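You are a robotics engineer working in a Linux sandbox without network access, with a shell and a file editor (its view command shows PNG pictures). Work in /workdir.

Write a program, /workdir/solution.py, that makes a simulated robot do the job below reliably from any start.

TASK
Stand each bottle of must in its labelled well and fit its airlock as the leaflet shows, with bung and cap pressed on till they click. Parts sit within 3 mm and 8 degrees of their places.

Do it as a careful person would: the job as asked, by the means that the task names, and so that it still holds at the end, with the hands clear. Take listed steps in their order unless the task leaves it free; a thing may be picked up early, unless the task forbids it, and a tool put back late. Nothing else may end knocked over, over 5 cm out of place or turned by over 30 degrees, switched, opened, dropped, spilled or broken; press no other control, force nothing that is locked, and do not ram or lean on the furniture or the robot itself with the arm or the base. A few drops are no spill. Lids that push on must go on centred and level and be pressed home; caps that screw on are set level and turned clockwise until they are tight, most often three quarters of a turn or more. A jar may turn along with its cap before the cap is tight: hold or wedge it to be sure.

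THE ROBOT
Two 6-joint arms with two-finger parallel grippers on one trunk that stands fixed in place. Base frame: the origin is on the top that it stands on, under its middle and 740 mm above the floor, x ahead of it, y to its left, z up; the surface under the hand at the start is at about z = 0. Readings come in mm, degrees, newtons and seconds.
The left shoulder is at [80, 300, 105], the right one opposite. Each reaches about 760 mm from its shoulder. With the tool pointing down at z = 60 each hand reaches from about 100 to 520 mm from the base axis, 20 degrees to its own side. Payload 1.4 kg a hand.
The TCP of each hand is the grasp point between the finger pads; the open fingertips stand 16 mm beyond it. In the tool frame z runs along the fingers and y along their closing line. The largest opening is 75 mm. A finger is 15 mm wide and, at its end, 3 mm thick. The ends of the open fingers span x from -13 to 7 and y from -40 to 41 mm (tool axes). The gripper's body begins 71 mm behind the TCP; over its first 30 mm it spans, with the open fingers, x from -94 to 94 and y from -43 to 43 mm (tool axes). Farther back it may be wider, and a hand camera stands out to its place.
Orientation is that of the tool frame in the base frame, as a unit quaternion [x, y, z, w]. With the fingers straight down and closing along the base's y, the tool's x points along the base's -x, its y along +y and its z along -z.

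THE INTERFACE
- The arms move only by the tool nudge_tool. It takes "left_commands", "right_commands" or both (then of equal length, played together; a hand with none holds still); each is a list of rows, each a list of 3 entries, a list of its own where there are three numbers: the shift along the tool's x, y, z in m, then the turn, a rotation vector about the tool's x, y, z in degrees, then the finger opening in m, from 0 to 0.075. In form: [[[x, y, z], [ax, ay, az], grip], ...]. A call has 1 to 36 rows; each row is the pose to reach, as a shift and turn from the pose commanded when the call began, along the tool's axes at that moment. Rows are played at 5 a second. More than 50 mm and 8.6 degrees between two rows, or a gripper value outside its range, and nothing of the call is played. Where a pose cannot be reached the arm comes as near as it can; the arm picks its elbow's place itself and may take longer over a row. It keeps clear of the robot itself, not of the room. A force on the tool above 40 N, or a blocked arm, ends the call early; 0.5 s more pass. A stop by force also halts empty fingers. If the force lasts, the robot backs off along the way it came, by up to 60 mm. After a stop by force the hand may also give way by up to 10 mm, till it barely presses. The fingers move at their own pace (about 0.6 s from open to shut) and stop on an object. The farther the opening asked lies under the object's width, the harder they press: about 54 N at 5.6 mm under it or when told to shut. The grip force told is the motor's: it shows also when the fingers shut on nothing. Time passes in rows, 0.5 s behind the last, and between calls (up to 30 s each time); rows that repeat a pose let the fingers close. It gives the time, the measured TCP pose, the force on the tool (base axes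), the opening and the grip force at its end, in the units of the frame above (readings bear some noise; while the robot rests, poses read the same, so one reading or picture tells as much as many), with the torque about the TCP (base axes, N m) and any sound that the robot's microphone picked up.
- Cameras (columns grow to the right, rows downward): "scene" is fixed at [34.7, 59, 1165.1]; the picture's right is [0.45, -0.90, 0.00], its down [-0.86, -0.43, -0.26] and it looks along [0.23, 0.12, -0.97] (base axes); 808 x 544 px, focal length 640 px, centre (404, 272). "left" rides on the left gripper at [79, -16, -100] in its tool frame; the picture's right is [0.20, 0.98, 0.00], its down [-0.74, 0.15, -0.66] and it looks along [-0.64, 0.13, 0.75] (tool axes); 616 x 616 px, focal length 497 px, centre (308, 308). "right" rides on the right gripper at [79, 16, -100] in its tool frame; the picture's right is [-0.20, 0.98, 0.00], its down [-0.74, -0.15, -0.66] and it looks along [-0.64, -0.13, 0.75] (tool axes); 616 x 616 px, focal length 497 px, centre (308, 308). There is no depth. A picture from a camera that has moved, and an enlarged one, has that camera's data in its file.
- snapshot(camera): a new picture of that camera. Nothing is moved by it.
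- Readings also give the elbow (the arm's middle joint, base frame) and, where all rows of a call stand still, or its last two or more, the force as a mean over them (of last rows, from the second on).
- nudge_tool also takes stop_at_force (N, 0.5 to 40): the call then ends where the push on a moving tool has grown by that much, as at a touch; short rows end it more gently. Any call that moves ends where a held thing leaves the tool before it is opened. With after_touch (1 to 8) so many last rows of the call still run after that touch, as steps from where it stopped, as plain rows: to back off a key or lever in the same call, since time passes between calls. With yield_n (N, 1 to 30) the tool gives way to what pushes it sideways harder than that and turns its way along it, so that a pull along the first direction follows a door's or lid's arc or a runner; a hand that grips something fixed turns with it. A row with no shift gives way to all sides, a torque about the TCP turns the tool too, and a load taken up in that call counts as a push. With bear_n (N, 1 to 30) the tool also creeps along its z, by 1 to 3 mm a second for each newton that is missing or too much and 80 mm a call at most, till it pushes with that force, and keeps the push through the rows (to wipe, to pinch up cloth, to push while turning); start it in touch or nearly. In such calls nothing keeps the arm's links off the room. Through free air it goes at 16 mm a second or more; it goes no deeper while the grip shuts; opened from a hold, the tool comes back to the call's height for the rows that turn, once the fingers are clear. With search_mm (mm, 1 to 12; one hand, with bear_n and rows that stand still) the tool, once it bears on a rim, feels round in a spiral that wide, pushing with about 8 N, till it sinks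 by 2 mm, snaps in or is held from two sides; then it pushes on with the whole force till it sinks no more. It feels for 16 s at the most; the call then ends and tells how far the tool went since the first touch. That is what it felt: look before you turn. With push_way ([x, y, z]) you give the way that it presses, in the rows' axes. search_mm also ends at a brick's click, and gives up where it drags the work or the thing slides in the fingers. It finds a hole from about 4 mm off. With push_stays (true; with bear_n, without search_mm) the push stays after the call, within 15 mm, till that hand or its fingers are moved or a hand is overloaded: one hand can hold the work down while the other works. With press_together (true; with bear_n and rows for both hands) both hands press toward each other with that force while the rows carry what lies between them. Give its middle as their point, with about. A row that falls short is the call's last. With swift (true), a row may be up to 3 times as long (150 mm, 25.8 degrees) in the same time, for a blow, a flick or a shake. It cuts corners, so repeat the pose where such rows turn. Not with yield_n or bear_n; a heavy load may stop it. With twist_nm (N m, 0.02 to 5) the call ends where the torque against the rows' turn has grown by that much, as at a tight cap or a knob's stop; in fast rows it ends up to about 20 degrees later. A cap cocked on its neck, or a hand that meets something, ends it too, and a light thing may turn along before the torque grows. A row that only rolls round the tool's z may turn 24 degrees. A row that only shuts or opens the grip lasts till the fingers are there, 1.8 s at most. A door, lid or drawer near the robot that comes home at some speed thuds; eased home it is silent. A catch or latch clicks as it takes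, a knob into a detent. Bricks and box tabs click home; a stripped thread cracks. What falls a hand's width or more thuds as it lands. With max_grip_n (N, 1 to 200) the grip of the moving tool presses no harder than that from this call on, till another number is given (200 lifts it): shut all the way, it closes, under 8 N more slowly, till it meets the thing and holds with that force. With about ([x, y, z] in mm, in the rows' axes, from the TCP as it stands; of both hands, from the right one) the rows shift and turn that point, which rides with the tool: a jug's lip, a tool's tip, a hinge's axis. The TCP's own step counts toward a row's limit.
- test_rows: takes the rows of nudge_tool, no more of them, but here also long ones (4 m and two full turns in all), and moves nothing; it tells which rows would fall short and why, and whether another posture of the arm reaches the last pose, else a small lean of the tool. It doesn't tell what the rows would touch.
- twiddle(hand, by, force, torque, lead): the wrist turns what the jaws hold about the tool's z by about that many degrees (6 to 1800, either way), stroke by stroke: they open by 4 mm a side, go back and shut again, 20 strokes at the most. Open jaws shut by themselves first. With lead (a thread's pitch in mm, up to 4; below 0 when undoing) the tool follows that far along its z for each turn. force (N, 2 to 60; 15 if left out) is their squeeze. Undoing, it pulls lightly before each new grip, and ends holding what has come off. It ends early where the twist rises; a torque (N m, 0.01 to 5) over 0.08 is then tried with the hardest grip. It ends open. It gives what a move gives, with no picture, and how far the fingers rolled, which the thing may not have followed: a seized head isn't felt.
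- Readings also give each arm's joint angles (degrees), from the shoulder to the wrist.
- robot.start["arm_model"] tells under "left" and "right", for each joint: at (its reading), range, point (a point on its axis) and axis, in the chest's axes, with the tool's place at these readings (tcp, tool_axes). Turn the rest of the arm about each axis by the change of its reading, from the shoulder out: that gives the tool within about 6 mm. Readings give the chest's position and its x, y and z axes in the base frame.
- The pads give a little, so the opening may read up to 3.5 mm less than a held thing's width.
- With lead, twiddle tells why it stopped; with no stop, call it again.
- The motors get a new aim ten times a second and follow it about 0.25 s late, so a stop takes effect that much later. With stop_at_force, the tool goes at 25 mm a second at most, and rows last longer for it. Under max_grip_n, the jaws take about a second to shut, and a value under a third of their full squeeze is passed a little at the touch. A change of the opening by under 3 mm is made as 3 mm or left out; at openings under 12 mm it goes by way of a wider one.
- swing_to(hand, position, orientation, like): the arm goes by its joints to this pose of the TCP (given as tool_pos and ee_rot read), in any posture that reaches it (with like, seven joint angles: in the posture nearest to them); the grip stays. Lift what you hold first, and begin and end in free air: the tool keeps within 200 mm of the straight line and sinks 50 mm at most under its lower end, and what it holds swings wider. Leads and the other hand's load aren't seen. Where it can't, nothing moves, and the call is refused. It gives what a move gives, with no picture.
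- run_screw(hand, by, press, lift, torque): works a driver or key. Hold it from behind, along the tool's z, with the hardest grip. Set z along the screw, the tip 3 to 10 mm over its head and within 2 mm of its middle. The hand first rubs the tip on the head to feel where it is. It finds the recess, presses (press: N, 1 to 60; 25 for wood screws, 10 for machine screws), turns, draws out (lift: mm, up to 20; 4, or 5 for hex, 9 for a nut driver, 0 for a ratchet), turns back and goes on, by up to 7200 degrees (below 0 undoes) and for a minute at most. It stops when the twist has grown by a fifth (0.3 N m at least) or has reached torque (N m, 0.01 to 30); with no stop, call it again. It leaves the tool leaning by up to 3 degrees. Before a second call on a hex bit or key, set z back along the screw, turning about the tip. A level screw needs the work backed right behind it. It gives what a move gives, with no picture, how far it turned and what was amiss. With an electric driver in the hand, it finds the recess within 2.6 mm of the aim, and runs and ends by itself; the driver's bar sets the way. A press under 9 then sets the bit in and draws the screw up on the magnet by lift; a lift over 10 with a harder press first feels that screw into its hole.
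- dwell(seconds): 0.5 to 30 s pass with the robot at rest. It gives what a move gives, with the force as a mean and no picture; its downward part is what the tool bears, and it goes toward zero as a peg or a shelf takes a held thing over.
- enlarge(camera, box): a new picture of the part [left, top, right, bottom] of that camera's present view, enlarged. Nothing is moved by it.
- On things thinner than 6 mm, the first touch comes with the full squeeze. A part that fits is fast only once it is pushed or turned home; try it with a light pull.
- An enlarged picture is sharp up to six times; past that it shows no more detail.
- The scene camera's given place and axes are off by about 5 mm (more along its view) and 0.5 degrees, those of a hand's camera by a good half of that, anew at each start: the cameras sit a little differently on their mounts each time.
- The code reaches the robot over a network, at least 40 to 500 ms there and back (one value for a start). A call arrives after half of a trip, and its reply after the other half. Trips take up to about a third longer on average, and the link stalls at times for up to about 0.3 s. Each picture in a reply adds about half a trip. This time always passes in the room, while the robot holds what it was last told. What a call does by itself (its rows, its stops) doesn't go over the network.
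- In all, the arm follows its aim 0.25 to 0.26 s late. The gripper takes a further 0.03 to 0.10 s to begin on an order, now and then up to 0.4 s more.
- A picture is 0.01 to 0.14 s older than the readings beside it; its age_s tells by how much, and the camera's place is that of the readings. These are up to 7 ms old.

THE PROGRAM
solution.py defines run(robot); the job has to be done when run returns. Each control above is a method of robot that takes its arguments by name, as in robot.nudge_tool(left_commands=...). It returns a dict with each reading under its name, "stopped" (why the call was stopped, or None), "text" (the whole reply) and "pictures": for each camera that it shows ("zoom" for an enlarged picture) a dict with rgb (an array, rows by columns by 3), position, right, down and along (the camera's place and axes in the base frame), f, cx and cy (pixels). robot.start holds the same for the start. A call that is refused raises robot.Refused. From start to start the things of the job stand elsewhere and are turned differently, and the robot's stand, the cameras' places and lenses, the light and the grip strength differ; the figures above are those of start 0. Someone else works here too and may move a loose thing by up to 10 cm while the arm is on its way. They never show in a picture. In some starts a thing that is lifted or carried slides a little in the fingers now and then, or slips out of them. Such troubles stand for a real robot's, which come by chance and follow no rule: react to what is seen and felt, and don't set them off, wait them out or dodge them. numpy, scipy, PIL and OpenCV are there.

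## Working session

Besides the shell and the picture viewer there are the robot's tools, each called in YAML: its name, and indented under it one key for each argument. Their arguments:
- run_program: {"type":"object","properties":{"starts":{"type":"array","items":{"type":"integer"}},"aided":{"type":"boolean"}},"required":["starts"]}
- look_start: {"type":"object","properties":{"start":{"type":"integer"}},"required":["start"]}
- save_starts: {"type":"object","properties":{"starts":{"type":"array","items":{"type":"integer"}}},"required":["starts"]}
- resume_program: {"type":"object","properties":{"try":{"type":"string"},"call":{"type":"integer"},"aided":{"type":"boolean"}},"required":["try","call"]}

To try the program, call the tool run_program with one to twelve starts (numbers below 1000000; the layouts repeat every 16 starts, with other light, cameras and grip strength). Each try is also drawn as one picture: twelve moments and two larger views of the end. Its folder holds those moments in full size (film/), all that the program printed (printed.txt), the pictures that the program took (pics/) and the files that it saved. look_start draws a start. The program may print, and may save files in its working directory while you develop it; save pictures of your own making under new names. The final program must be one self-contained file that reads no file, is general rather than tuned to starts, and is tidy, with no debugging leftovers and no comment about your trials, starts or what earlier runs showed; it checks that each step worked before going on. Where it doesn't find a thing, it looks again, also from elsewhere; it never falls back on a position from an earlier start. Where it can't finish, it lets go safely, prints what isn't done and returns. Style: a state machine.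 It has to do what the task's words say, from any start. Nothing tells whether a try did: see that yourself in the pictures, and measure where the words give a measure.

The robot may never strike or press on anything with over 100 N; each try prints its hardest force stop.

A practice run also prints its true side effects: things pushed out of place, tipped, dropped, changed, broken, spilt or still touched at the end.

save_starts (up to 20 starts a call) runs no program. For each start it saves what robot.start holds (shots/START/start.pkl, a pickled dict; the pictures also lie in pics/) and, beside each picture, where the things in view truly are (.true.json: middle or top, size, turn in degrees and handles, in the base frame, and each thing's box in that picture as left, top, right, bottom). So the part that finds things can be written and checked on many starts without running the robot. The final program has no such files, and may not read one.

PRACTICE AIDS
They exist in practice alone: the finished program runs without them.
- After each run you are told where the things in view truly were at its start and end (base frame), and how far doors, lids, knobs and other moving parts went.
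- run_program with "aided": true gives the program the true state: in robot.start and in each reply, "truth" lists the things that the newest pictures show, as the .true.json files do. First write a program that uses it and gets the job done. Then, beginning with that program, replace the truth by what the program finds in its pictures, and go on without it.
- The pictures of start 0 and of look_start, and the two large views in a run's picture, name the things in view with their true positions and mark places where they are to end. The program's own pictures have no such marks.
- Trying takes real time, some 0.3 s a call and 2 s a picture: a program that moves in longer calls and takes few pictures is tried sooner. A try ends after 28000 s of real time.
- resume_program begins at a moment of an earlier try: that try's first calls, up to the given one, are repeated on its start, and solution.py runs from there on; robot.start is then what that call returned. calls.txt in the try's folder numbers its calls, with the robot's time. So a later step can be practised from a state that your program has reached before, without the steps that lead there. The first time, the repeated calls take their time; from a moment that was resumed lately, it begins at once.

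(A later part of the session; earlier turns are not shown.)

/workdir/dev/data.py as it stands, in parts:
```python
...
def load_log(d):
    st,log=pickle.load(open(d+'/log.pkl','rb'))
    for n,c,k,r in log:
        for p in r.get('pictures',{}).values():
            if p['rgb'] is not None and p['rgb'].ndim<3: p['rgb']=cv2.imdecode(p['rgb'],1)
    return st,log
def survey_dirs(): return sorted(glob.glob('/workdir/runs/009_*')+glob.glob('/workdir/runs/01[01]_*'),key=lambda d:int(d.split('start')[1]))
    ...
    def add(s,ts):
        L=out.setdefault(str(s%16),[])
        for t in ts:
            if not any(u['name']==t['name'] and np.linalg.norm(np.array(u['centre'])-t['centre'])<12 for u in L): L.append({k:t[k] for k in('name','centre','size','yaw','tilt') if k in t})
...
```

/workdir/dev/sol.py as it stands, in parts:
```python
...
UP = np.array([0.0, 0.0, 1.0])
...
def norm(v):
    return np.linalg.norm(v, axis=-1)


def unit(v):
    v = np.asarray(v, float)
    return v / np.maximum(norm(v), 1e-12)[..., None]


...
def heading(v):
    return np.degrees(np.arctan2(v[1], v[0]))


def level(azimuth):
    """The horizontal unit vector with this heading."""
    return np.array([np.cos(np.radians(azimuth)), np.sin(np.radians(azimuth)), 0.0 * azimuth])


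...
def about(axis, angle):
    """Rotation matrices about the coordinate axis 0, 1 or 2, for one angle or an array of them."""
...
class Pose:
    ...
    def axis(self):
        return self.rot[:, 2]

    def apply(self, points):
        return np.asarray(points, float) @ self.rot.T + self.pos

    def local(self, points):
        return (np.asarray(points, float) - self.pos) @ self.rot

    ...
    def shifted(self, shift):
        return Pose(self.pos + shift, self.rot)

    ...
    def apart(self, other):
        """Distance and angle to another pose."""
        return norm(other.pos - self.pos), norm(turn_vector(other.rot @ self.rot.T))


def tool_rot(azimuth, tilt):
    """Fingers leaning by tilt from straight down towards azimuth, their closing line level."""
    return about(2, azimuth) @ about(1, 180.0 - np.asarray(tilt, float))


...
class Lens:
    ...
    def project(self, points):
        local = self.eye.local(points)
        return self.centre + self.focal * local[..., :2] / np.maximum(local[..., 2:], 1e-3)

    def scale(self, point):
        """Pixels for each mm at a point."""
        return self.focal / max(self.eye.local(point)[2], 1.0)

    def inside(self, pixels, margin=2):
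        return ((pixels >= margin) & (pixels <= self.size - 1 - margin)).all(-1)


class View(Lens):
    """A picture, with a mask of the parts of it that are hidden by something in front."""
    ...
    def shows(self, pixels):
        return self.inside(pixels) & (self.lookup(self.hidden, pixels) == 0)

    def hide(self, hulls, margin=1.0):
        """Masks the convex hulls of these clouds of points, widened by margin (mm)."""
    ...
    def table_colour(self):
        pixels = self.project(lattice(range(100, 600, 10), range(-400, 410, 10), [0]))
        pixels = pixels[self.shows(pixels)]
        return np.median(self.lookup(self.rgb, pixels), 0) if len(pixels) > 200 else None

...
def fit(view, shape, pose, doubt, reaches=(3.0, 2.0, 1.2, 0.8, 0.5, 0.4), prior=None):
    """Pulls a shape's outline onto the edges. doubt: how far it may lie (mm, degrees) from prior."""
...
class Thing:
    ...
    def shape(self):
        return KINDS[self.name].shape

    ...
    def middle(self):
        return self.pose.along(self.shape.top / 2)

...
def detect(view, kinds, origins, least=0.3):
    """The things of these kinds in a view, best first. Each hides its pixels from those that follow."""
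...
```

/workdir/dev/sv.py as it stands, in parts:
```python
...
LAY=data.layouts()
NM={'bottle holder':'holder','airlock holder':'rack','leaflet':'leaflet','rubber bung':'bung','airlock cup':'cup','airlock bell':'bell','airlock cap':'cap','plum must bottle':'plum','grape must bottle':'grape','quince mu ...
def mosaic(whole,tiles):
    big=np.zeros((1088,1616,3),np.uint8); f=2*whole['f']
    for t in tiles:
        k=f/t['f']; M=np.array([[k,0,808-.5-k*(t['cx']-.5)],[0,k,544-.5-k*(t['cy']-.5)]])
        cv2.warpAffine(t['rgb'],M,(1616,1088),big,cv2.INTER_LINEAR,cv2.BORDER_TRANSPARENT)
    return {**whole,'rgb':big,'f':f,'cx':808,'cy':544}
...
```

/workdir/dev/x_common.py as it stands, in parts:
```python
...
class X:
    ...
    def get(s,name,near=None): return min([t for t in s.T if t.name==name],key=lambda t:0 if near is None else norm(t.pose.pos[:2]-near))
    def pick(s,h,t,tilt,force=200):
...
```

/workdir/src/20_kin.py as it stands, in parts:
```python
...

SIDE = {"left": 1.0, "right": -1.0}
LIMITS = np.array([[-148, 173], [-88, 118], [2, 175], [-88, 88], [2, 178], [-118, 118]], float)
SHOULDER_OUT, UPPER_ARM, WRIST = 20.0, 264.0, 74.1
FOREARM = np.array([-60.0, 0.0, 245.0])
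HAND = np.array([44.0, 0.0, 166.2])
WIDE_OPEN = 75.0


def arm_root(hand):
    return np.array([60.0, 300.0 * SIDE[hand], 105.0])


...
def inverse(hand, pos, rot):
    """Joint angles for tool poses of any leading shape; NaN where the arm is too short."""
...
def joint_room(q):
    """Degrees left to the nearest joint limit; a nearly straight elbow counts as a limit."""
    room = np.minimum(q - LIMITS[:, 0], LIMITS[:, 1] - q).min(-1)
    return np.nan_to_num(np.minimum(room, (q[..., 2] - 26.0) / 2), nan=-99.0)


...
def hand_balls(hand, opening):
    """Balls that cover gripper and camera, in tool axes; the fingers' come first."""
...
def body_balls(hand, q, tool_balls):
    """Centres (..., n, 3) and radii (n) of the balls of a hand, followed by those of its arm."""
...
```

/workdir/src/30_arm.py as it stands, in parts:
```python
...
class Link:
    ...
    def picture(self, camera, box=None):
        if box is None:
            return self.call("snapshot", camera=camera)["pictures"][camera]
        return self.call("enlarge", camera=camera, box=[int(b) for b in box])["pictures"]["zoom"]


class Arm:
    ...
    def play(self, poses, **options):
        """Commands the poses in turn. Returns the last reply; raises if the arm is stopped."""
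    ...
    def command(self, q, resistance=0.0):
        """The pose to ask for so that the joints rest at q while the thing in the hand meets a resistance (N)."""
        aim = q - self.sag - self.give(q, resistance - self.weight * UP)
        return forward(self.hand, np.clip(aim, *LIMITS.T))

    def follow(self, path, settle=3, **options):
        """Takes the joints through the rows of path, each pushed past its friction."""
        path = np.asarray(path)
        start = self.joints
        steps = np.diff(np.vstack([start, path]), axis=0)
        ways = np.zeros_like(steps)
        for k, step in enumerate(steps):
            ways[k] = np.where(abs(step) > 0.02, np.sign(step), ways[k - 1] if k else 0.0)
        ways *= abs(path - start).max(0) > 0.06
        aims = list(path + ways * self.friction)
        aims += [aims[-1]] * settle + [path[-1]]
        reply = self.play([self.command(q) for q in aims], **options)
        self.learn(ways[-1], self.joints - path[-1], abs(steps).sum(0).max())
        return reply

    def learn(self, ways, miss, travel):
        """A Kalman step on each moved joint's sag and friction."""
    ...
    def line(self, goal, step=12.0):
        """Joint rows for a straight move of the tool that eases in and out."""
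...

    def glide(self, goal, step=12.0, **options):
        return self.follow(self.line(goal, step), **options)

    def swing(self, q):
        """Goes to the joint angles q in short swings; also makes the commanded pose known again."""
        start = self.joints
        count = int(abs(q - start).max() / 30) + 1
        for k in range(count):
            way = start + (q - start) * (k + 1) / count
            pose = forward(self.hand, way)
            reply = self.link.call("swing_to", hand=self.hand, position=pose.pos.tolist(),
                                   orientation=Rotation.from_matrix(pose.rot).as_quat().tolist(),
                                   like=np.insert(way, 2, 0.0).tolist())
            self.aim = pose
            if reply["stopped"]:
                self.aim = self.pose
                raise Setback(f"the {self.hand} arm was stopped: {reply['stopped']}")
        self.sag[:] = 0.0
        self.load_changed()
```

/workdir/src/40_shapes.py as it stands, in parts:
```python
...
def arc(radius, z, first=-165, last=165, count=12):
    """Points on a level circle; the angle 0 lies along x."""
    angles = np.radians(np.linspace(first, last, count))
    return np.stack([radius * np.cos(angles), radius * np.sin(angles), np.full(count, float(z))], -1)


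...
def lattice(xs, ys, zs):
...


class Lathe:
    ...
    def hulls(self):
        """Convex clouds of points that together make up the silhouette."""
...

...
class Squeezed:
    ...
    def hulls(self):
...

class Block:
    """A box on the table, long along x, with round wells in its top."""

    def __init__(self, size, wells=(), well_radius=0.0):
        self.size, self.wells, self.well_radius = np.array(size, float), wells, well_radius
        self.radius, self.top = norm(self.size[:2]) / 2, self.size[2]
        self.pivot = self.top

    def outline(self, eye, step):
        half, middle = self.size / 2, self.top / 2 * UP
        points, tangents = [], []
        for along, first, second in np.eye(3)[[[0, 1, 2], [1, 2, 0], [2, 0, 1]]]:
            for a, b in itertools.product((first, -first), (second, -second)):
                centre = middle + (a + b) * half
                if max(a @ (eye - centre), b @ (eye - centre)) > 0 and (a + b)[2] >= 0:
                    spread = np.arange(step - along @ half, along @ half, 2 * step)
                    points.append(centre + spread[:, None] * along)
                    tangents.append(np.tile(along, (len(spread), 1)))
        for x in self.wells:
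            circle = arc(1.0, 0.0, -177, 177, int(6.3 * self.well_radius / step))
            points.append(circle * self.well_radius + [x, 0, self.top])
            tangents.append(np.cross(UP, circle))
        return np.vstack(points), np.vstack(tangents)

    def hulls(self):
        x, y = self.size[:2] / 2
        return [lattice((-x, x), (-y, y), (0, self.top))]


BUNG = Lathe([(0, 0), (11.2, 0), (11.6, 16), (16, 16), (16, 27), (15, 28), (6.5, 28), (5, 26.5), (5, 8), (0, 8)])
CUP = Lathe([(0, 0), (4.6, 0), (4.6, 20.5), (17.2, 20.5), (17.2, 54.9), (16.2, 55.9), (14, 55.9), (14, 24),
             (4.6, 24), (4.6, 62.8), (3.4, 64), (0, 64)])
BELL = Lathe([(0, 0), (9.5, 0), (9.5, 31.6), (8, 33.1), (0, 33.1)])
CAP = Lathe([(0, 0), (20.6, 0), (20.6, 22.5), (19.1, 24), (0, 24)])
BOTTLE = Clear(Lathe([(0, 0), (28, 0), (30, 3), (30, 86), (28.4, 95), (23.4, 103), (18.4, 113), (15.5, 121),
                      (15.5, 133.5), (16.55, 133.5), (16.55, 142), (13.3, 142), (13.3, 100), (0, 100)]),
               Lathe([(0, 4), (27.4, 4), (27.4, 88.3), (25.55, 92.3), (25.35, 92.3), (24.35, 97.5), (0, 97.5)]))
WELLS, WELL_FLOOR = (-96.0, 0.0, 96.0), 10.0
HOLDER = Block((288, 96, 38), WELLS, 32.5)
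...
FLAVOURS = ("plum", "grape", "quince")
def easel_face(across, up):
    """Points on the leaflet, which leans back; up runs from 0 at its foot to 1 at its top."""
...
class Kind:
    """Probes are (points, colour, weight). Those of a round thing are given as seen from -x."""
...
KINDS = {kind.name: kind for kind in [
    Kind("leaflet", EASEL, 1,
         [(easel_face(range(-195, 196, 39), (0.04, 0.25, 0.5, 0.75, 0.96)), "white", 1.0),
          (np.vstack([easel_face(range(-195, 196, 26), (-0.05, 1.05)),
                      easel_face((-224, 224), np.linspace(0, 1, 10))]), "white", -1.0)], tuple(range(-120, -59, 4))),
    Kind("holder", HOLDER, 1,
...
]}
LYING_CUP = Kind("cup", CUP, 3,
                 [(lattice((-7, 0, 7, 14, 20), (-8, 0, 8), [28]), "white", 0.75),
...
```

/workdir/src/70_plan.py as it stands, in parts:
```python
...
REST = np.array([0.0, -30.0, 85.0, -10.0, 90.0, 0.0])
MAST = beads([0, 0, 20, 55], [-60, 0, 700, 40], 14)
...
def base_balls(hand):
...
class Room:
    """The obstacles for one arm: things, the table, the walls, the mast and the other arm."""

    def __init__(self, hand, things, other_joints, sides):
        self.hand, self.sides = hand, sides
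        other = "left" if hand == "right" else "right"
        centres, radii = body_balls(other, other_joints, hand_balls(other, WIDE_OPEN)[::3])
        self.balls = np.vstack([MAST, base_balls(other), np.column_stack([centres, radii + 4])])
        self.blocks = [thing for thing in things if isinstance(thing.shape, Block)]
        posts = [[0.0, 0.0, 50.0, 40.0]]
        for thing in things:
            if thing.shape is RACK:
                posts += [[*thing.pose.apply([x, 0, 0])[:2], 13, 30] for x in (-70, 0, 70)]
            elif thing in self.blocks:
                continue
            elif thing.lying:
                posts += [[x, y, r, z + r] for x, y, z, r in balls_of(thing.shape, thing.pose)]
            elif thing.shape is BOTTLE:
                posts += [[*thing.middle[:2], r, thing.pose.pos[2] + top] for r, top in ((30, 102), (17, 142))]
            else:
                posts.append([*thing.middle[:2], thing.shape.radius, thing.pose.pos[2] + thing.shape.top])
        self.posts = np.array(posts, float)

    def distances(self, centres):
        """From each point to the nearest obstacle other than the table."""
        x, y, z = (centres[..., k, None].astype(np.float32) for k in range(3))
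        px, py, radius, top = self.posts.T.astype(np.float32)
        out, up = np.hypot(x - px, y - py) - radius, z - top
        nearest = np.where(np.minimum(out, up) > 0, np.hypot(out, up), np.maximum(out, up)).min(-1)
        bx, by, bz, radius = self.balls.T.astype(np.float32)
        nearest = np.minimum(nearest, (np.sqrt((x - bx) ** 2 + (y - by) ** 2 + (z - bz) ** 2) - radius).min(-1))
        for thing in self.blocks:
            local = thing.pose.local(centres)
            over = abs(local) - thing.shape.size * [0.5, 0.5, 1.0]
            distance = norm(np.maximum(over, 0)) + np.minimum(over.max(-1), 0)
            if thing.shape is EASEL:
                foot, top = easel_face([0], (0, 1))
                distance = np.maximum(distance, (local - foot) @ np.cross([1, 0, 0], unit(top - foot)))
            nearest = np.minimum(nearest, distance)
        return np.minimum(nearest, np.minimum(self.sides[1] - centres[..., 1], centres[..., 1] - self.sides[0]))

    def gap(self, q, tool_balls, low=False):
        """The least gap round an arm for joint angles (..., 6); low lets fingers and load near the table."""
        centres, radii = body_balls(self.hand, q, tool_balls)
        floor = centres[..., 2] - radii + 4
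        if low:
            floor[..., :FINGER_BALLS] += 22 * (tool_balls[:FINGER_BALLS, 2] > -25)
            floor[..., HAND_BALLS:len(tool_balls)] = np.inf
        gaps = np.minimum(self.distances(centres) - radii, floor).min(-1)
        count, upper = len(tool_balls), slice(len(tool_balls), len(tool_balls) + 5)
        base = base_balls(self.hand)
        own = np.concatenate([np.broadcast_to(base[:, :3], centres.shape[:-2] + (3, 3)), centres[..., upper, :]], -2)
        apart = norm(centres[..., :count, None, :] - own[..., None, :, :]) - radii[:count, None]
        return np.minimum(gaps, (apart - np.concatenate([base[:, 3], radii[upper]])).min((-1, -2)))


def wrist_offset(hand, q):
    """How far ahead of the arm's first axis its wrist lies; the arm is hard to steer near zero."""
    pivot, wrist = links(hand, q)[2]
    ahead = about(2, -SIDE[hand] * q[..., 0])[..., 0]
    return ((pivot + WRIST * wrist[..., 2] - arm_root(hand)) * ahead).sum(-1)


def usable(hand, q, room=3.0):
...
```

```bash
cd /workdir && python3 - <<'E'
s=open('src/40_shapes.py').read()
s=s.replace('''class Block:''','''class Portion:
    """The edges of a turned solid that lie above a height and outside a radius."""

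    def __init__(self, solid, above=0.0, outside=0.0):
        self.solid, self.above, self.outside = solid, above, outside
        self.radius, self.top, self.pivot = solid.radius, solid.top, (above + solid.top) / 2
        self.hulls = solid.hulls

    def outline(self, eye, step):
        points, tangents = self.solid.outline(eye, step)
        kept = (points[:, 2] > self.above) & (norm(points[:, :2]) > self.outside)
        return points[kept], tangents[kept]


class Block:''')
open('src/40_shapes.py','w').write(s)

s=open('src/70_plan.py').read()
s=s.replace('''    def __init__(self, hand, things, other_joints, sides):
        self.hand, self.sides = hand, sides
''','''    def __init__(self, hand, things, other_joints, sides, offset):
        """offset: how far the arm's readings lie off the map."""
        self.hand, self.sides, self.offset = hand, sides, offset
''')
s=s.replace('''        """From each point to the nearest obstacle other than the table."""
''','''        """From each point to the nearest obstacle other than the table."""
        centres = centres - self.offset
''')
s=s.replace("floor = centres[..., 2] - radii + 4","floor = centres[..., 2] - self.offset[2] - radii + 4")
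s=s.replace('''

def wrist_offset''','''
    def open_to(self, eyes, points):
        """Whether each of the points (n, 3) is in plain sight of each of the eyes (..., 3)."""
        shares = np.linspace(0.06, 0.9, 9)[:, None, None]
        return (self.distances(points + shares * (eyes[..., None, None, :] - points)) > 0).all(-2)


def wrist_offset''')
s+='''def viewpoints(room, camera, tool_balls, points, facing=None):
    """Joint angles from which a hand's camera sees most of the points, best first, each with its rating.
    facing: the normal of the face on which they lie."""
    random, count = np.random.default_rng(1), 4000
    bearing = random.uniform(-180, 180, count) if facing is None else heading(facing) + random.uniform(-70, 70, count)
    rise, far = np.radians(random.uniform(25, 80, count)), random.uniform(230, 400, count)
    away = (level(bearing) * np.cos(rise)).T + np.sin(rise)[:, None] * UP
    rot = tool_rot(bearing + 180 + random.normal(0, 10, count), 62 - np.degrees(rise) + random.normal(0, 5, count))
    rot = rot @ about(0, random.normal(0, 12, count))
    eyes = points.mean(0) + far[:, None] * away
    q = inverse(room.hand, eyes - rot @ camera.mount.pos, rot)
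    fine = np.flatnonzero(usable(room.hand, q, 8.0))[:500]
    fine = fine[room.gap(q[fine], tool_balls) > 35]
    q, eyes, rot = q[fine], eyes[fine], rot[fine]
    lens = camera.lens(Pose(np.zeros(3)))
    pixels = lens.project((points - eyes[:, None]) @ rot + camera.mount.pos)
    seen = lens.inside(pixels, 30) & (pixels[..., 1] < lens.project(FINGERTIP)[1] - 30) & room.open_to(eyes, points)
    squareness = 1.0 if facing is None else np.clip(away[fine] @ facing / 0.5, 0, 1)
    rating = seen.mean(1) * squareness - far[fine] / 3000 - abs(q[:, 5]) / 2000
    return [(rating[k], q[k]) for k in np.argsort(-rating)]


'''
open('src/70_plan.py','w').write(s)
s=open('src/20_kin.py').read().replace("WIDE_OPEN = 75.0\n","FINGERTIP = np.array([7.0, 0.0, 16.0])\nWIDE_OPEN = 75.0\n"); open('src/20_kin.py','w').write(s)
s=open('src/30_arm.py').read()
s=s.replace("def follow(self, path, settle=3, **options):","def follow(self, path, free=True):").replace('''each pushed past its friction."""''','''each pushed past its friction.
        free: nothing is touched on the way, so that the miss at its end may be learnt from."""''')
s=s.replace("[aims[-1]] * settle","[aims[-1]] * 3").replace("for q in aims], **options)\n        self.learn(","for q in aims])\n        if free:\n            self.learn(")
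s=s.replace("def glide(self, goal, step=12.0, **options):\n        return self.follow(self.line(goal, step), **options)","def glide(self, goal, step=12.0, free=True):\n        return self.follow(self.line(goal, step), free)")
s=s[:s.index("    def swing(self")]+'''    def bear(self, q, resistance):
        return self.play([self.command(q, resistance)] * 3)


'''
open('src/30_arm.py','w').write(s)
E
cat > src/75_grasp.py <<'E'
# ---------------------------------------------------------------------------------------------
# The pieces, and the ways in which a hand can meet them
# ---------------------------------------------------------------------------------------------

@dataclass(frozen=True, eq=False)
class Piece:
    """How a piece is held and how it sits on what is below it."""
    shape: object
    pad: tuple              # the point of the pads (tool x, z) that holds it
    height: float           # the place on its axis that lies there
    width: float
    squeeze: float          # N
    seat: float             # its foot's height over the bottle's foot
    entry: float            # how far over its seat it first meets the piece below
    clear: float            # how far over its seat it passes everything below
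    shown: object           # what shows of it when it is seated
    below: object           # what shows of the piece below
    weight: float = 0.1     # N
    clicks: bool = False

    @property
    def opening(self):
        return self.width + 18.0

    def grip(self, tilt):
        """Its pose in tool axes when its axis and the fingers make this angle."""
        rot = tool_rot(0.0, tilt).T
        return Pose(np.array([self.pad[0], 0.0, self.pad[1]]) - self.height * rot[:, 2], rot)


STEPS = ("bottle", "bung", "cup", "bell", "cap")
PIECES = {
    **dict.fromkeys(FLAVOURS, Piece(BOTTLE, (-3, 3), 137, 33, 60, 0, 28, 28, BOTTLE, HOLDER, weight=4.5)),
    "bung": Piece(BUNG, (0, 12), 25.5, 32, 25, 126, 16, 16, BUNG, BOTTLE, clicks=True),
    "cup": Piece(CUP, (-2, 6), 43, 34, 25, 134, 20, 20, Portion(CUP, 20), BUNG),
    "bell": Piece(BELL, (0, 12), 29.5, 19, 20, 168.3, 30, 30, Portion(BELL, 20), Portion(CUP, 20)),
    "cap": Piece(CAP, (-1, 9), 16.5, 41, 25, 182, 8, 20, CAP, Portion(CUP, 20, 10), clicks=True),
}
TILTS = np.arange(-56, 141, 7)
SPINS = np.arange(-180.0, 180.0, 7.5)
STAND_OFF, RETREAT = 80.0, 45.0

# The tool's ways from a stance: (up, back on the level, back along the fingers, gap needed there).
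PICK_MOVES = ((0, 0, 0, 2), (0, 0, 30, 4), (45, 0, 0, 4), (0, 0, STAND_OFF, 12))


def fit_moves(piece):
    return (0, 0, 0, 3), (0, 0, RETREAT, 4), (piece.clear + 10, 0, 0, 4), (piece.clear + 20, 45, 0, 10)


def backward(rot):
    """The level direction from the fingers towards the camera."""
    return unit(np.cross(UP, rot[..., 1]))


@dataclass
class Stance:
    """The tool's pose when a hand holds a piece at some place, and how awkward that is."""
    hand: str
    tilt: float
    tool: Pose
    cost: float


def stances(room, piece, part, moves, tilts=TILTS, spins=SPINS):
    """The best stance for each tilt at which the hand can meet a piece, by (hand, tilt)."""
    hand, moves = room.hand, np.array(moves, float)
    grips = [piece.grip(tilt).inverse() for tilt in tilts]
    spun = part.rot @ about(2, spins)
    pos = np.vstack([part.pos + room.offset + spun @ grip.pos for grip in grips])
    rot = np.vstack([spun @ grip.rot for grip in grips])
    shifts = moves[:, 0, None, None] * UP + moves[:, 1, None, None] * backward(rot) - moves[:, 2, None, None] * rot[..., 2]
    q = inverse(hand, pos + shifts, np.broadcast_to(rot, shifts.shape + (3,)))
    fine = usable(hand, q, 5.0).all(0) & (abs(rot[:, 2, 1]) < 0.15) & (rot[:, 2, 2] < 0.2)
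    if not fine.any():
        return {}
    q, pos, rot, tilt = q[:, fine], pos[fine], rot[fine], np.repeat(tilts, len(spins))[fine]
    spare = (room.gap(q, hand_balls(hand, piece.opening), low=True) - moves[:, 3:]).min(0)
    eyes = (pos + shifts[[0, -1]][:, fine]) + rot @ hand_balls(hand, 0)[-1, :3]
    heights = np.linspace(max(piece.height - 45, 4), piece.shape.top, 3)
    hidden = 1 - room.open_to(eyes, part.along(heights[:, None]) + room.offset).mean((0, 2))
    cost = ((np.maximum(16 - spare, 0) / 5) ** 2 + (np.maximum(16 - joint_room(q).min(0), 0) / 6) ** 2 + 8 * hidden
            + ((q[0, :, 4] - 90) / 35) ** 2 + (q[0, :, 5] / 70) ** 2 + (rot[:, 2, 1] / 0.1) ** 2)
    found = {}
    for k in np.argsort(-cost):
        if spare[k] > 0:
            found[hand, tilt[k]] = Stance(hand, tilt[k], Pose(pos[k], rot[k]), cost[k])
    return found


E
cat > src/77_world.py <<'E'
# ---------------------------------------------------------------------------------------------
# The map of the table
# ---------------------------------------------------------------------------------------------

TABLE = lattice(range(30, 720, 3), range(-780, 880, 3), [0])


def spaced(points, step):
    return points[(np.round(points[:, :2]) % step == 0).all(1)]


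def overhead_view(link, arms):
    """The scene camera's picture at twice its size, pieced together, with the robot masked."""
    whole = link.picture("scene")
    size = np.array(whole["rgb"].shape[1::-1])
    centre, rgb = 2 * np.array([whole["cx"], whole["cy"]]), np.zeros((*(2 * size[::-1]), 3), np.uint8)
    for corner in itertools.product((0.0, 0.455), repeat=2):
        tile = link.picture("scene", [*(corner * size), *(np.add(corner, 0.545) * size)])
        zoom = 2 * whole["f"] / tile["f"]
        shift = centre - 0.5 - zoom * (np.array([tile["cx"], tile["cy"]]) - 0.5)
        cv2.warpAffine(tile["rgb"], np.column_stack([zoom * np.eye(2), shift]), (2 * size).tolist(), rgb,
                       cv2.INTER_LINEAR, cv2.BORDER_TRANSPARENT)
    view = View({**whole, "rgb": rgb, "f": 2 * whole["f"], "cx": centre[0], "cy": centre[1]})
    hide_robot(view, arms)
    view.tint = view.table_colour()
    return view


def hide_robot(view, arms):
    balls = [MAST]
    for arm in arms:
        balls += [np.column_stack(body_balls(arm.hand, arm.joints, hand_balls(arm.hand, WIDE_OPEN))),
                  base_balls(arm.hand)]
    for ball in np.vstack(balls):
        if view.eye.local(ball[:3])[2] > 60:
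            cv2.circle(view.hidden, view.project(ball[:3]).astype(int).tolist(),
                       int(1.1 * (ball[3] + 10) * view.scale(ball[:3])), 1, -1)


def parking_places(hand, eye):
    """Joint angles that hold an arm high over its own side, and the places that each hides from eye."""
    q = np.array(list(itertools.product(range(-50, 51, 25), range(-60, 1, 15), range(35, 161, 25),
                                        range(-70, 51, 30), [90], [0])), float)
    centres, radii = body_balls(hand, q, hand_balls(hand, WIDE_OPEN)[::3])
    x, y, z = centres[..., 0], centres[..., 1] * SIDE[hand], centres[..., 2]
    fine = ((x - radii > -300) & (x + radii < 480) & (y - radii > 90) & (y + radii < 415)).all(1)
    fine &= ((z - radii)[:, :16] > 290).all(1) & usable(hand, q) & (q[:, 1:4].sum(1) > 15)
    offsets = centres[fine] - eye
    along = offsets @ unit(spaced(TABLE, 30) + 20 * UP - eye).T
    return q[fine], (norm(offsets)[..., None] ** 2 - along ** 2 < (radii[:, None] + 15) ** 2).any(1)


class World:
    """What stands where: the holder with what is built in its wells, and everything else."""

    def __init__(self):
        self.holder = None
        self.others = []
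        self.wells = {}
        self.built = dict.fromkeys(FLAVOURS, 0)
        self.misses = []
        self.unseen = spaced(TABLE, 30)

    def name(self, flavour, step):
        return STEPS[step] if step else flavour

    def seat(self, flavour, step):
        height = WELL_FLOOR + PIECES[self.name(flavour, step)].seat
        return Pose(self.holder.pose.apply([self.wells[flavour], 0, height]))

    def stack(self, flavour):
        return [Thing(self.name(flavour, step), self.seat(flavour, step)) for step in range(self.built[flavour])]

    def things(self, without=None):
        """Everything but one loose thing, or but the stack of one flavour."""
        stacks = [thing for flavour in FLAVOURS if flavour != without for thing in self.stack(flavour)]
        return [thing for thing in [self.holder, *self.others, *stacks] if thing not in (None, without)]

    def loose(self, name):
        return [thing for thing in self.others if thing.name == name]

    def expected(self, name):
        """How many things of this name should lie about."""
        used = sum(self.name(flavour, step) == name for flavour in FLAVOURS for step in range(self.built[flavour]))
        return KINDS[name].count - used

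    def missing(self):
        names = [name for name in PIECES if len(self.loose(name)) < self.expected(name)]
        return names + ["holder"] * (self.holder is None)

    def sides(self):
        """The range of y that is known to be free of walls."""
        places = [0.0] + [thing.pose.pos[1] for thing in self.things() if thing.name in PIECES]
        return min(-430.0, min(places) - 130), max(430.0, max(places) + 130)

    def trust(self, thing):
        """Things that a hand has looked for in vain count less."""
        return thing.quality * 0.6 ** sum(name == thing.name and norm(place - thing.middle) < 20
                                          for name, place in self.misses)

    def review(self, view, places=TABLE):
        """Brings the map up to date with a view of these places."""
        places = places[view.inside(view.project(places))]
        self.follow_holder(view, spaced(places, 6))
        view.hide([cloud for flavour in FLAVOURS for cloud in self.stack_hulls(flavour)], 8)
        if not self.loose("leaflet"):
            self.others += detect(view, [KINDS["leaflet"]], lattice(range(540, 800, 12), range(-504, 620, 12), [0]))[:1]
        view.hide([easel.pose.apply(easel_face((-210, 210), (0, 1))) for easel in self.loose("leaflet")], 4)
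        hidden = view.hidden.copy()
        view.hide(self.holder.hulls() if self.holder else [])
        self.merge(view, detect(view, [KINDS["rack"]], spaced(places, 6), 0.2), ["rack"])
        view.hidden = hidden
        self.merge(view, detect(view, [KINDS[name] for name in FLAVOURS if self.expected(name)], places, 0.15), FLAVOURS)
        view.hide([cloud for name in FLAVOURS for thing in self.loose(name) for cloud in thing.hulls()], 2)
        kinds = [kind for kind in PART_KINDS if self.expected(kind.name)]
        self.merge(view, detect(view, kinds, places, 0.25), STEPS[1:])
        around = view.project(self.unseen[:, None] + arc(20, 15, count=6))
        self.unseen = self.unseen[~view.shows(around).all(1)]

    def stack_hulls(self, flavour):
        return [cloud for thing in self.stack(flavour) for cloud in thing.hulls()]

    def follow_holder(self, view, places):
        if self.holder is not None:
            hidden = view.hidden.copy()
            view.hide([cloud for flavour in FLAVOURS for cloud in self.stack_hulls(flavour)], 4)
            result = fit(view, HOLDER, self.holder.pose, view.doubt, (6.0, 4.0, 3.0, 2.0, 1.2, 0.8))
            view.hidden = hidden
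            if result.sight < 0.2:
                return
            if result.support > 0.5:
                self.holder.pose = Pose(result.pose.pos * [1, 1, 0], about(2, heading(result.pose.rot[:, 0])))
                return
        for thing in detect(view, [KINDS["holder"]], places, 0.25)[:1]:
            if self.holder is not None and thing.pose.rot[:, 0] @ self.holder.pose.rot[:, 0] < 0:
                thing.pose = thing.pose @ Pose(np.zeros(3), about(2, 180.0))
            self.holder = thing

    def merge(self, view, found, names):
        """Keeps the likeliest of the things found and of those known before."""
        for name in names:
            things = [thing for thing in found if thing.name == name]
            for old in self.loose(name):
                self.others.remove(old)
                same = [thing for thing in things if norm(thing.middle - old.middle) < 14 and thing.lying == old.lying]
                if same:
                    same[0].quality = max(same[0].quality, old.quality)
                    continue
                if view.shows(view.project(np.vstack(old.hulls()))).mean() > 0.9:
                    old.quality *= 0.5
                if old.quality > 0.15:
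                    things.append(old)
            self.others += sorted(things, key=self.trust, reverse=True)[:self.expected(name)]


E
cat > src/78_choose.py <<'E'
# ---------------------------------------------------------------------------------------------
# Choosing the next move
# ---------------------------------------------------------------------------------------------

RELAY_COST = 14.0


@dataclass
class Move:
    """A thing goes from one stance to another: onto the stack of a flavour, or to a spot on the table."""
    thing: Thing
    pick: Stance
    put: Stance
    goal: Pose
    flavour: str
    cost: float


class Planner:
    def __init__(self, world, hands):
        self.world, self.hands = world, hands
        self.tried = []

    def room(self, side, without=None, parked=False):
        other = REST if parked else self.hands[OTHER[side]].arm.joints
        return Room(side, self.world.things(without), other, self.world.sides(), self.hands[side].offset)

    def ways(self, piece, pose, without, moves, **options):
        """The stances of both hands at a place; those that have failed there cost more."""
        found = {}
        for side in SIDE:
            found.update(stances(self.room(side, without, parked=True), piece, pose, moves, **options))
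        for failed in self.tried:
            for stance in found.values():
                distance, angle = failed.tool.apart(stance.tool)
                stance.cost += 5.0 * (failed.hand == stance.hand and distance < 25 and angle < 12)
        return found

    def seatings(self, flavour, step):
        piece = PIECES[self.world.name(flavour, step)]
        found = self.ways(piece, self.world.seat(flavour, step), flavour, fit_moves(piece),
                          tilts=TILTS[(TILTS > 10) & (TILTS < 96)])
        for stance in found.values():
            stance.cost += min(((stance.tilt - 32) / 12) ** 2, 6.0)
        return found

    def urgent_first(self, flavours, step):
        """The stacks in the order of how much harder they get once the others have grown."""
        def cost(flavour):
            return min([stance.cost for stance in self.seatings(flavour, step).values()], default=99.0)

        built, losses = self.world.built, {}
        for flavour in flavours:
            now = cost(flavour)
            self.world.built = {**built, **{other: step + 1 for other in flavours if other != flavour}}
            losses[flavour] = cost(flavour) - now + 0.1 * now
            self.world.built = built
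        return sorted(flavours, key=losses.get, reverse=True)

    def spots(self, thing):
        """Free places on the table, well apart, those that both arms reach easily first."""
        low, high = self.world.sides()
        places = lattice(range(130, 560, 20), np.arange(low + 130, high - 129, 20), [15])
        room = Room("left", self.world.things(thing), REST, (low, high), np.zeros(3))
        space = room.distances(places)
        reaches = np.array([norm(places - arm_root(side)) for side in SIDE])
        cost = (np.maximum(110 - space, 0) + 0.5 * np.maximum(reaches.max(0) - 440, 0)
                + np.maximum(260 - reaches.min(0), 0))
        cost[space < thing.shape.radius + 30] = np.inf
        chosen = []
        while len(chosen) < 10 and np.isfinite(cost.min()):
            chosen.append(places[cost.argmin()] * [1, 1, 0])
            cost[norm(places - places[cost.argmin()]) < 75] = np.inf
        return chosen

    def relays(self, thing):
        """The poses in which a thing could be set down and taken anew, each with its stances."""
        piece, rests = PIECES[thing.name], [Pose(np.zeros(3))]
        if thing.lying and thing.name in LYING:
            rests += [Pose(np.zeros(3), about(2, yaw)) @ LYING[thing.name].rest for yaw in range(0, 360, 45)]
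        poses = [rest.shifted(spot) for spot in self.spots(thing) for rest in rests]
        return [(pose, self.ways(piece, pose, thing, PICK_MOVES, spins=SPINS[::2])) for pose in poses]

    def best_move(self, thing, picks, flavour, seatings, step):
        """The direct move of a thing, or None."""
        goal = self.world.seat(flavour, step)
        moves = [Move(thing, picks[key], seatings[key], goal, flavour, picks[key].cost + seatings[key].cost)
                 for key in picks if key in seatings]
        return min(moves, key=lambda move: move.cost, default=None)

    def relayed_move(self, thing, picks, seatings):
        """The first move of the best way by one or more spots on the table, or None."""
        relays = [(pose, ways) for pose, ways in self.relays(thing) if ways]
        remaining, moves = {key: stance.cost for key, stance in seatings.items()}, []
        for _ in range(3):
            onward = [min([ways[key].cost + remaining[key] for key in ways if key in remaining], default=np.inf)
                      for _, ways in relays]
            for (pose, ways), rest in zip(relays, onward):
                for key, put in ways.items():
                    cost = put.cost + RELAY_COST + rest
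                    remaining[key] = min(remaining.get(key, np.inf), cost)
                    if key in picks and np.isfinite(cost):
                        moves.append(Move(thing, picks[key], put, pose, None, picks[key].cost + cost))
        return min(moves, key=lambda move: move.cost, default=None)

    def choose(self, flavours, step):
        """The next move towards giving these stacks the piece of this step, or None."""
        for flavour in self.urgent_first(flavours, step):
            name, seatings = self.world.name(flavour, step), self.seatings(flavour, step)
            picks = {thing: self.ways(PIECES[name], thing.pose, thing, PICK_MOVES) for thing in self.world.loose(name)}
            moves = [self.best_move(thing, picks[thing], flavour, seatings, step) for thing in picks]
            if seatings and not any(move and move.cost < RELAY_COST for move in moves):
                moves += [self.relayed_move(thing, picks[thing], seatings) for thing in picks if picks[thing]]
            if any(moves):
                return min(filter(None, moves), key=lambda move: move.cost + 4 * (1 - self.world.trust(move.thing)))
        return None


E
python3 - <<'E'
s=open('/workdir/src/40_shapes.py').read()
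a=s.index('LYING_CUP = Kind')
s=s[:a]+'''LYING = {kind.name: kind for kind in [
    Kind("cup", CUP, 3,
         [(lattice((-7, 0, 7, 14, 20), (-8, 0, 8), [28]), "white", 0.75),
          (lattice((-29, -25, -21), [0], [17.2]), "grey", 0.25),
          (np.vstack([lattice((-7, 6, 19), (-24, 24), [17.2]), lattice((-28, 36), (-12, 12), [17.2]),
                      lattice([41], [0], [17.2])]), "grey", -1.6)],
         tuple(range(0, 360, 10)), Pose(np.array([-32.0, 0.0, 17.2]), about(1, 90.0))),
]}
PART_KINDS = [KINDS[name] for name in ("bung", "cup", "bell", "cap")] + list(LYING.values())


'''
open('/workdir/src/40_shapes.py','w').write(s)
s=open('/workdir/src/20_kin.py').read().replace('SIDE = {"left": 1.0, "right": -1.0}\n','SIDE = {"left": 1.0, "right": -1.0}\nOTHER = {"left": "right", "right": "left"}\n'); open('/workdir/src/20_kin.py','w').write(s)
s=open('/workdir/src/70_plan.py').read().replace('other = "left" if hand == "right" else "right"','other = OTHER[hand]'); open('/workdir/src/70_plan.py','w').write(s)
E
cat > dev/t7.py <<'E'
from off import *
import sv,time
from types import SimpleNamespace as NS
# offline: map from the survey pictures, then the planner run through the whole job
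only=[int(a) for a in sys.argv[1:]]
for d in sv.data.survey_dirs():
    s=int(d.split('start')[1])
    if only and s%16 not in only: continue
    st,log=sv.data.load_log(d); rd_=log[17][3]
    v=View(sv.mosaic(log[18][3]['pictures']['scene'],[r['pictures']['zoom'] for n,c,k,r in log[19:23]]))
    hide_robot(v,[NS(hand=h,joints=np.delete(rd_[h+'_joint angles'],2)) for h in SIDE]); v.tint=v.table_colour()
    W=World(); t0=time.time(); W.review(v); L=sv.LAY[str(s%16)]; out=['L%d'%(s%16),'%.1fs'%(time.time()-t0),'missing',W.missing(),[n for n in('leaflet','rack') if not W.loose(n)]]
    for t in list(W.others):
        if t.name in PIECES and min([norm((np.array(u['centre'])-t.middle)[:2]) for u in L if sv.NM[u['name']]==t.name]+[99])>25: out+=['?%s %.2f'%(t.name,t.quality),t.middle[:2].astype(int)]
    for u in L:
        n=sv.NM[u['name']]; c=np.array(u['centre']); th=Thing(n,Pose(c-[0,0,u['size'][2]/2],about(2,u['yaw'])))
        if n=='holder': W.holder=th
        elif u['tilt']<45 and min([norm((c-t.middle)[:2]) for t in W.loose(n)]+[99])>40:
            if len(W.loose(n))>=KINDS[n].count: W.others.remove(min(W.loose(n),key=lambda t:t.quality))
            W.others.append(th)
    print(*out); W.wells=dict(zip(FLAVOURS,WELLS))
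    P=Planner(W,{h:NS(offset=np.zeros(3),arm=NS(joints=REST)) for h in SIDE}); out=[]; t0=time.time()
    for k in range(25):
        step=min(W.built.values())
        if step==5: break
        m=P.choose([f for f in FLAVOURS if W.built[f]==step],step)
        if m is None: out.append('STUCK %s %s'%(STEPS[step],[t.middle[:2].astype(int).tolist() for t in W.loose(STEPS[step])])); f=[f for f in FLAVOURS if W.built[f]==step][0]; W.built[f]+=1; continue
        W.others.remove(m.thing)
        if m.flavour: W.built[m.flavour]+=1
        else: W.others.append(Thing(m.thing.name,m.goal))
        out.append('%s%s:%s%d/%.0f+%.0f%s'%(m.thing.name[:3],'~'*int(m.thing.lying),m.pick.hand[0],m.pick.tilt,m.pick.cost,m.put.cost,'' if m.flavour else '>%s%s'%(m.goal.pos[:2].astype(int).tolist(),'~'*int(m.goal.axis[2]<.7))))
    print('   ',*out,'%.0fs'%(time.time()-t0),flush=True)
E
python3 dev/build.py; export OMP_NUM_THREADS=1 OPENBLAS_NUM_THREADS=1; (python3 dev/t7.py 0 1 2 3 4 5 6 7 > /tmp/o1 2>&1 &  python3 dev/t7.py 8 9 10 11 12 13 14 15 > /tmp/o2 2>&1; wait); cat /tmp/o1 /tmp/o2
```

```text
L0 2.7s missing ['plum', 'bell', 'cap'] []
    plu:r35/0+0 gra:l35/0+0 qui:l35/0+0 bun:l35/0+0 bun:l28/1+0 bun:l28/1+0 cup:l35/0+0 cup:l42/0+1 cup~:r112/1+0>[127, -54]~ cup~:l77/3+7 bel:l42/0+1 bel:l35/1+1 bel:l56/3+4 cap:l35/0+1 cap:l49/10+2 cap:r42/1+1 10s
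L1 4.7s missing ['bell'] [] ?cup 0.33 [ 628 -259]
    plu:l35/0+0 gra:l35/0+0 qui:l42/0+1 bun:l35/0+0 bun:r35/0+0 bun:r42/0+1 cup:r35/0+0 cup:l42/0+1 cup~:l91/1+9 bel:l35/0+1 bel:r42/0+1 bel:r35/1+0 cap:l35/1+0 cap:r35/0+0 cap:r35/0+0 11s
L2 3.9s missing ['bell'] [] ?cup 0.27 [  63 -357]
    qui:l35/0+0 plu:l35/0+0 gra:l35/0+0 bun:l28/0+0 bun:l28/0+0 bun:r49/1+2 cup:l35/0+0 cup:r42/0+1 cup:r28/1+0 bel:l42/0+1 bel:l35/1+0 bel:l35/2+0 cap:l35/3+1 cap:r42/0+1 cap:r28/0+2 10s
L3 1.6s missing ['bung', 'cup'] []
    gra:r35/0+0 plu:r35/0+0 qui:r35/0+0 bun:l35/0+0 bun:l35/0+0 bun:r7/3+0>[130, -22] bun:l28/0+0 cup:r35/0+0 cup:r35/0+0 cup:r35/0+2 bel:r42/0+1 bel:r35/0+0 bel:r35/0+0>[330, 137] bel:l35/0+0 cap:r42/0+1 cap:r35/0+0 cap:r14/0+0>[330, 62] cap:l35/0+0 13s
Traceback (most recent call last):
  File "/workdir/dev/t7.py", line 12, in <module>
    W=World(); t0=time.time(); W.review(v); L=sv.LAY[str(s%16)]; out=['L%d'%(s%16),'%.1fs'%(time.time()-t0),'missing',W.missing(),[n for n in('leaflet','rack') if not W.loose(n)]]
                               ~~~~~~~~^^^
  File "/workdir/dev/sol.py", line 1373, in review
    self.follow_holder(view, spaced(places, 6))
    ~~~~~~~~~~~~~~~~~~^^^^^^^^^^^^^^^^^^^^^^^^^
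  File "/workdir/dev/sol.py", line 1403, in follow_holder
    for thing in detect(view, [KINDS["holder"]], places, 0.25)[:1]:
                 ~~~~~~^^^^^^^^^^^^^^^^^^^^^^^^^^^^^^^^^^^^^^^
  File "/workdir/dev/sol.py", line 877, in detect
    options = [(judged(view, kind, place), kind, place) for kind in kinds for _, place in scan(view, kind, origins)]
                                                                                          ~~~~^^^^^^^^^^^^^^^^^^^^^
  File "/workdir/dev/sol.py", line 738, in scan
    nearby = cv2.blur(view.likeness(colour) * (view.hidden == 0), (width, width))
                      ~~~~~~~~~~~~~^^^^^^^^
  File "/workdir/dev/sol.py", line 689, in likeness
    self.maps["tone"] = cv2.split(self.tone(self.rgb))
                                  ~~~~~~~~~^^^^^^^^^^
  File "/workdir/dev/sol.py", line 683, in tone
    logs = np.log((rgb + 10) / (self.tint + 10)).astype(np.float32)
                                ~~~~~~~~~~^~~~
TypeError: unsupported operand type(s) for +: 'NoneType' and 'int'
L8 3.2s missing ['cap'] []
    gra:l35/0+0 qui:r35/0+0 plu:l35/0+0 bun:r35/0+0 bun:r28/3+0 bun:l21/11+2 cup:r28/0+0 cup:r35/0+0 cup~:r119/1+1>[350, 119]~ cup~:l56/4+5 bel:r35/0+0 bel:r35/0+0 bel:l35/0+0 cap:r35/0+0 cap:r35/0+0 cap:l42/2+1 11s
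L9 3.4s missing ['bung', 'holder'] []
    qui:l35/0+0 gra:r70/0+6 plu:l35/0+0 bun:l35/0+0 bun:r35/0+0 bun:l28/0+0 cup:l35/1+0 cup:r35/0+0 cup:r42/0+1 bel:l42/0+1 bel:r35/0+1 bel:r35/0+0 cap:l35/0+0 cap:r35/2+0 cap:l42/3+1 11s
L10 2.4s missing ['grape', 'bung'] []
    gra:l28/3+0 qui:l35/0+0 plu:l42/0+1 bun:l35/0+0 bun:r35/0+0 bun:l28/0+0 cup:l35/0+0 cup:r35/0+0 cup:r21/0+0>[250, -20] cup:l35/0+0 bel:l42/0+1 bel:l35/1+1 bel:l35/1+0 cap:l35/0+1 cap:l35/1+0 cap:l42/5+1 11s
L11 5.8s missing ['bell', 'cap'] []
    gra:l42/0+1 qui:r35/0+0 plu:l35/0+0 bun:l35/0+0 bun:l35/0+0 bun:r35/0+0 cup:r35/0+0 cup:l35/0+0 cup:r35/1+0 bel:r35/0+0 bel:l35/0+0 bel:r42/0+1 cap:r35/0+0 cap:r35/0+0 cap:r42/0+1 11s
L12 2.0s missing ['cap'] []
    gra:l35/0+0 qui:l35/0+0 plu:l42/0+1 bun:l35/0+0 bun:l35/0+0 bun:l28/0+0 cup:l35/0+0 cup:r35/0+0 cup:l56/6+5 bel:r35/0+0 bel:l35/0+0 bel:l35/1+0 cap:r35/0+0 cap:r35/0+0 cap:r35/1+0 11s
L13 6.1s missing ['plum', 'bell', 'cap'] []
    plu:l35/0+0 qui:l35/0+0 gra:l35/0+0 bun:l28/0+0 bun:r35/0+0 bun:l35/4+0 cup:l35/0+0 cup:l35/0+0 cup:l49/5+2 bel:l35/0+1 bel:r35/0+0 bel:r35/0+0 cap:l35/0+0 cap:r35/0+0 cap:r35/2+0 10s
L14 2.3s missing ['bell', 'cap'] []
    qui:r35/0+0 gra:r35/0+0 plu:l42/0+1 bun:r35/0+0 bun:l49/0+2 bun:r35/2+0 cup:r35/0+0 cup:r35/1+0 cup:r42/1+1 bel:r42/0+1 bel:r35/0+1 bel:r35/2+0 cap:r35/0+0 cap:r35/0+0 cap:l49/10+2 9s
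L15 2.5s missing ['grape', 'bung', 'cup', 'bell', 'cap'] ['rack'] ?cup 0.42 [687 193]
    plu:l49/0+0>[530, 20] plu:r70/0+6 gra:l63/0+0>[350, -200] gra:r42/0+1 qui:l35/0+0 bun:l35/0+2 bun:l28/0+0 STUCK bung [[206, 731]] cup:r63/3+7 cup:r49/1+2 STUCK cup [[687, 193]] bel:r49/0+4 bel:l42/0+1 STUCK bell [[393, 291]] cap:r49/2+3 cap:r35/0+1 STUCK cap [[629, 56]] 26s
```

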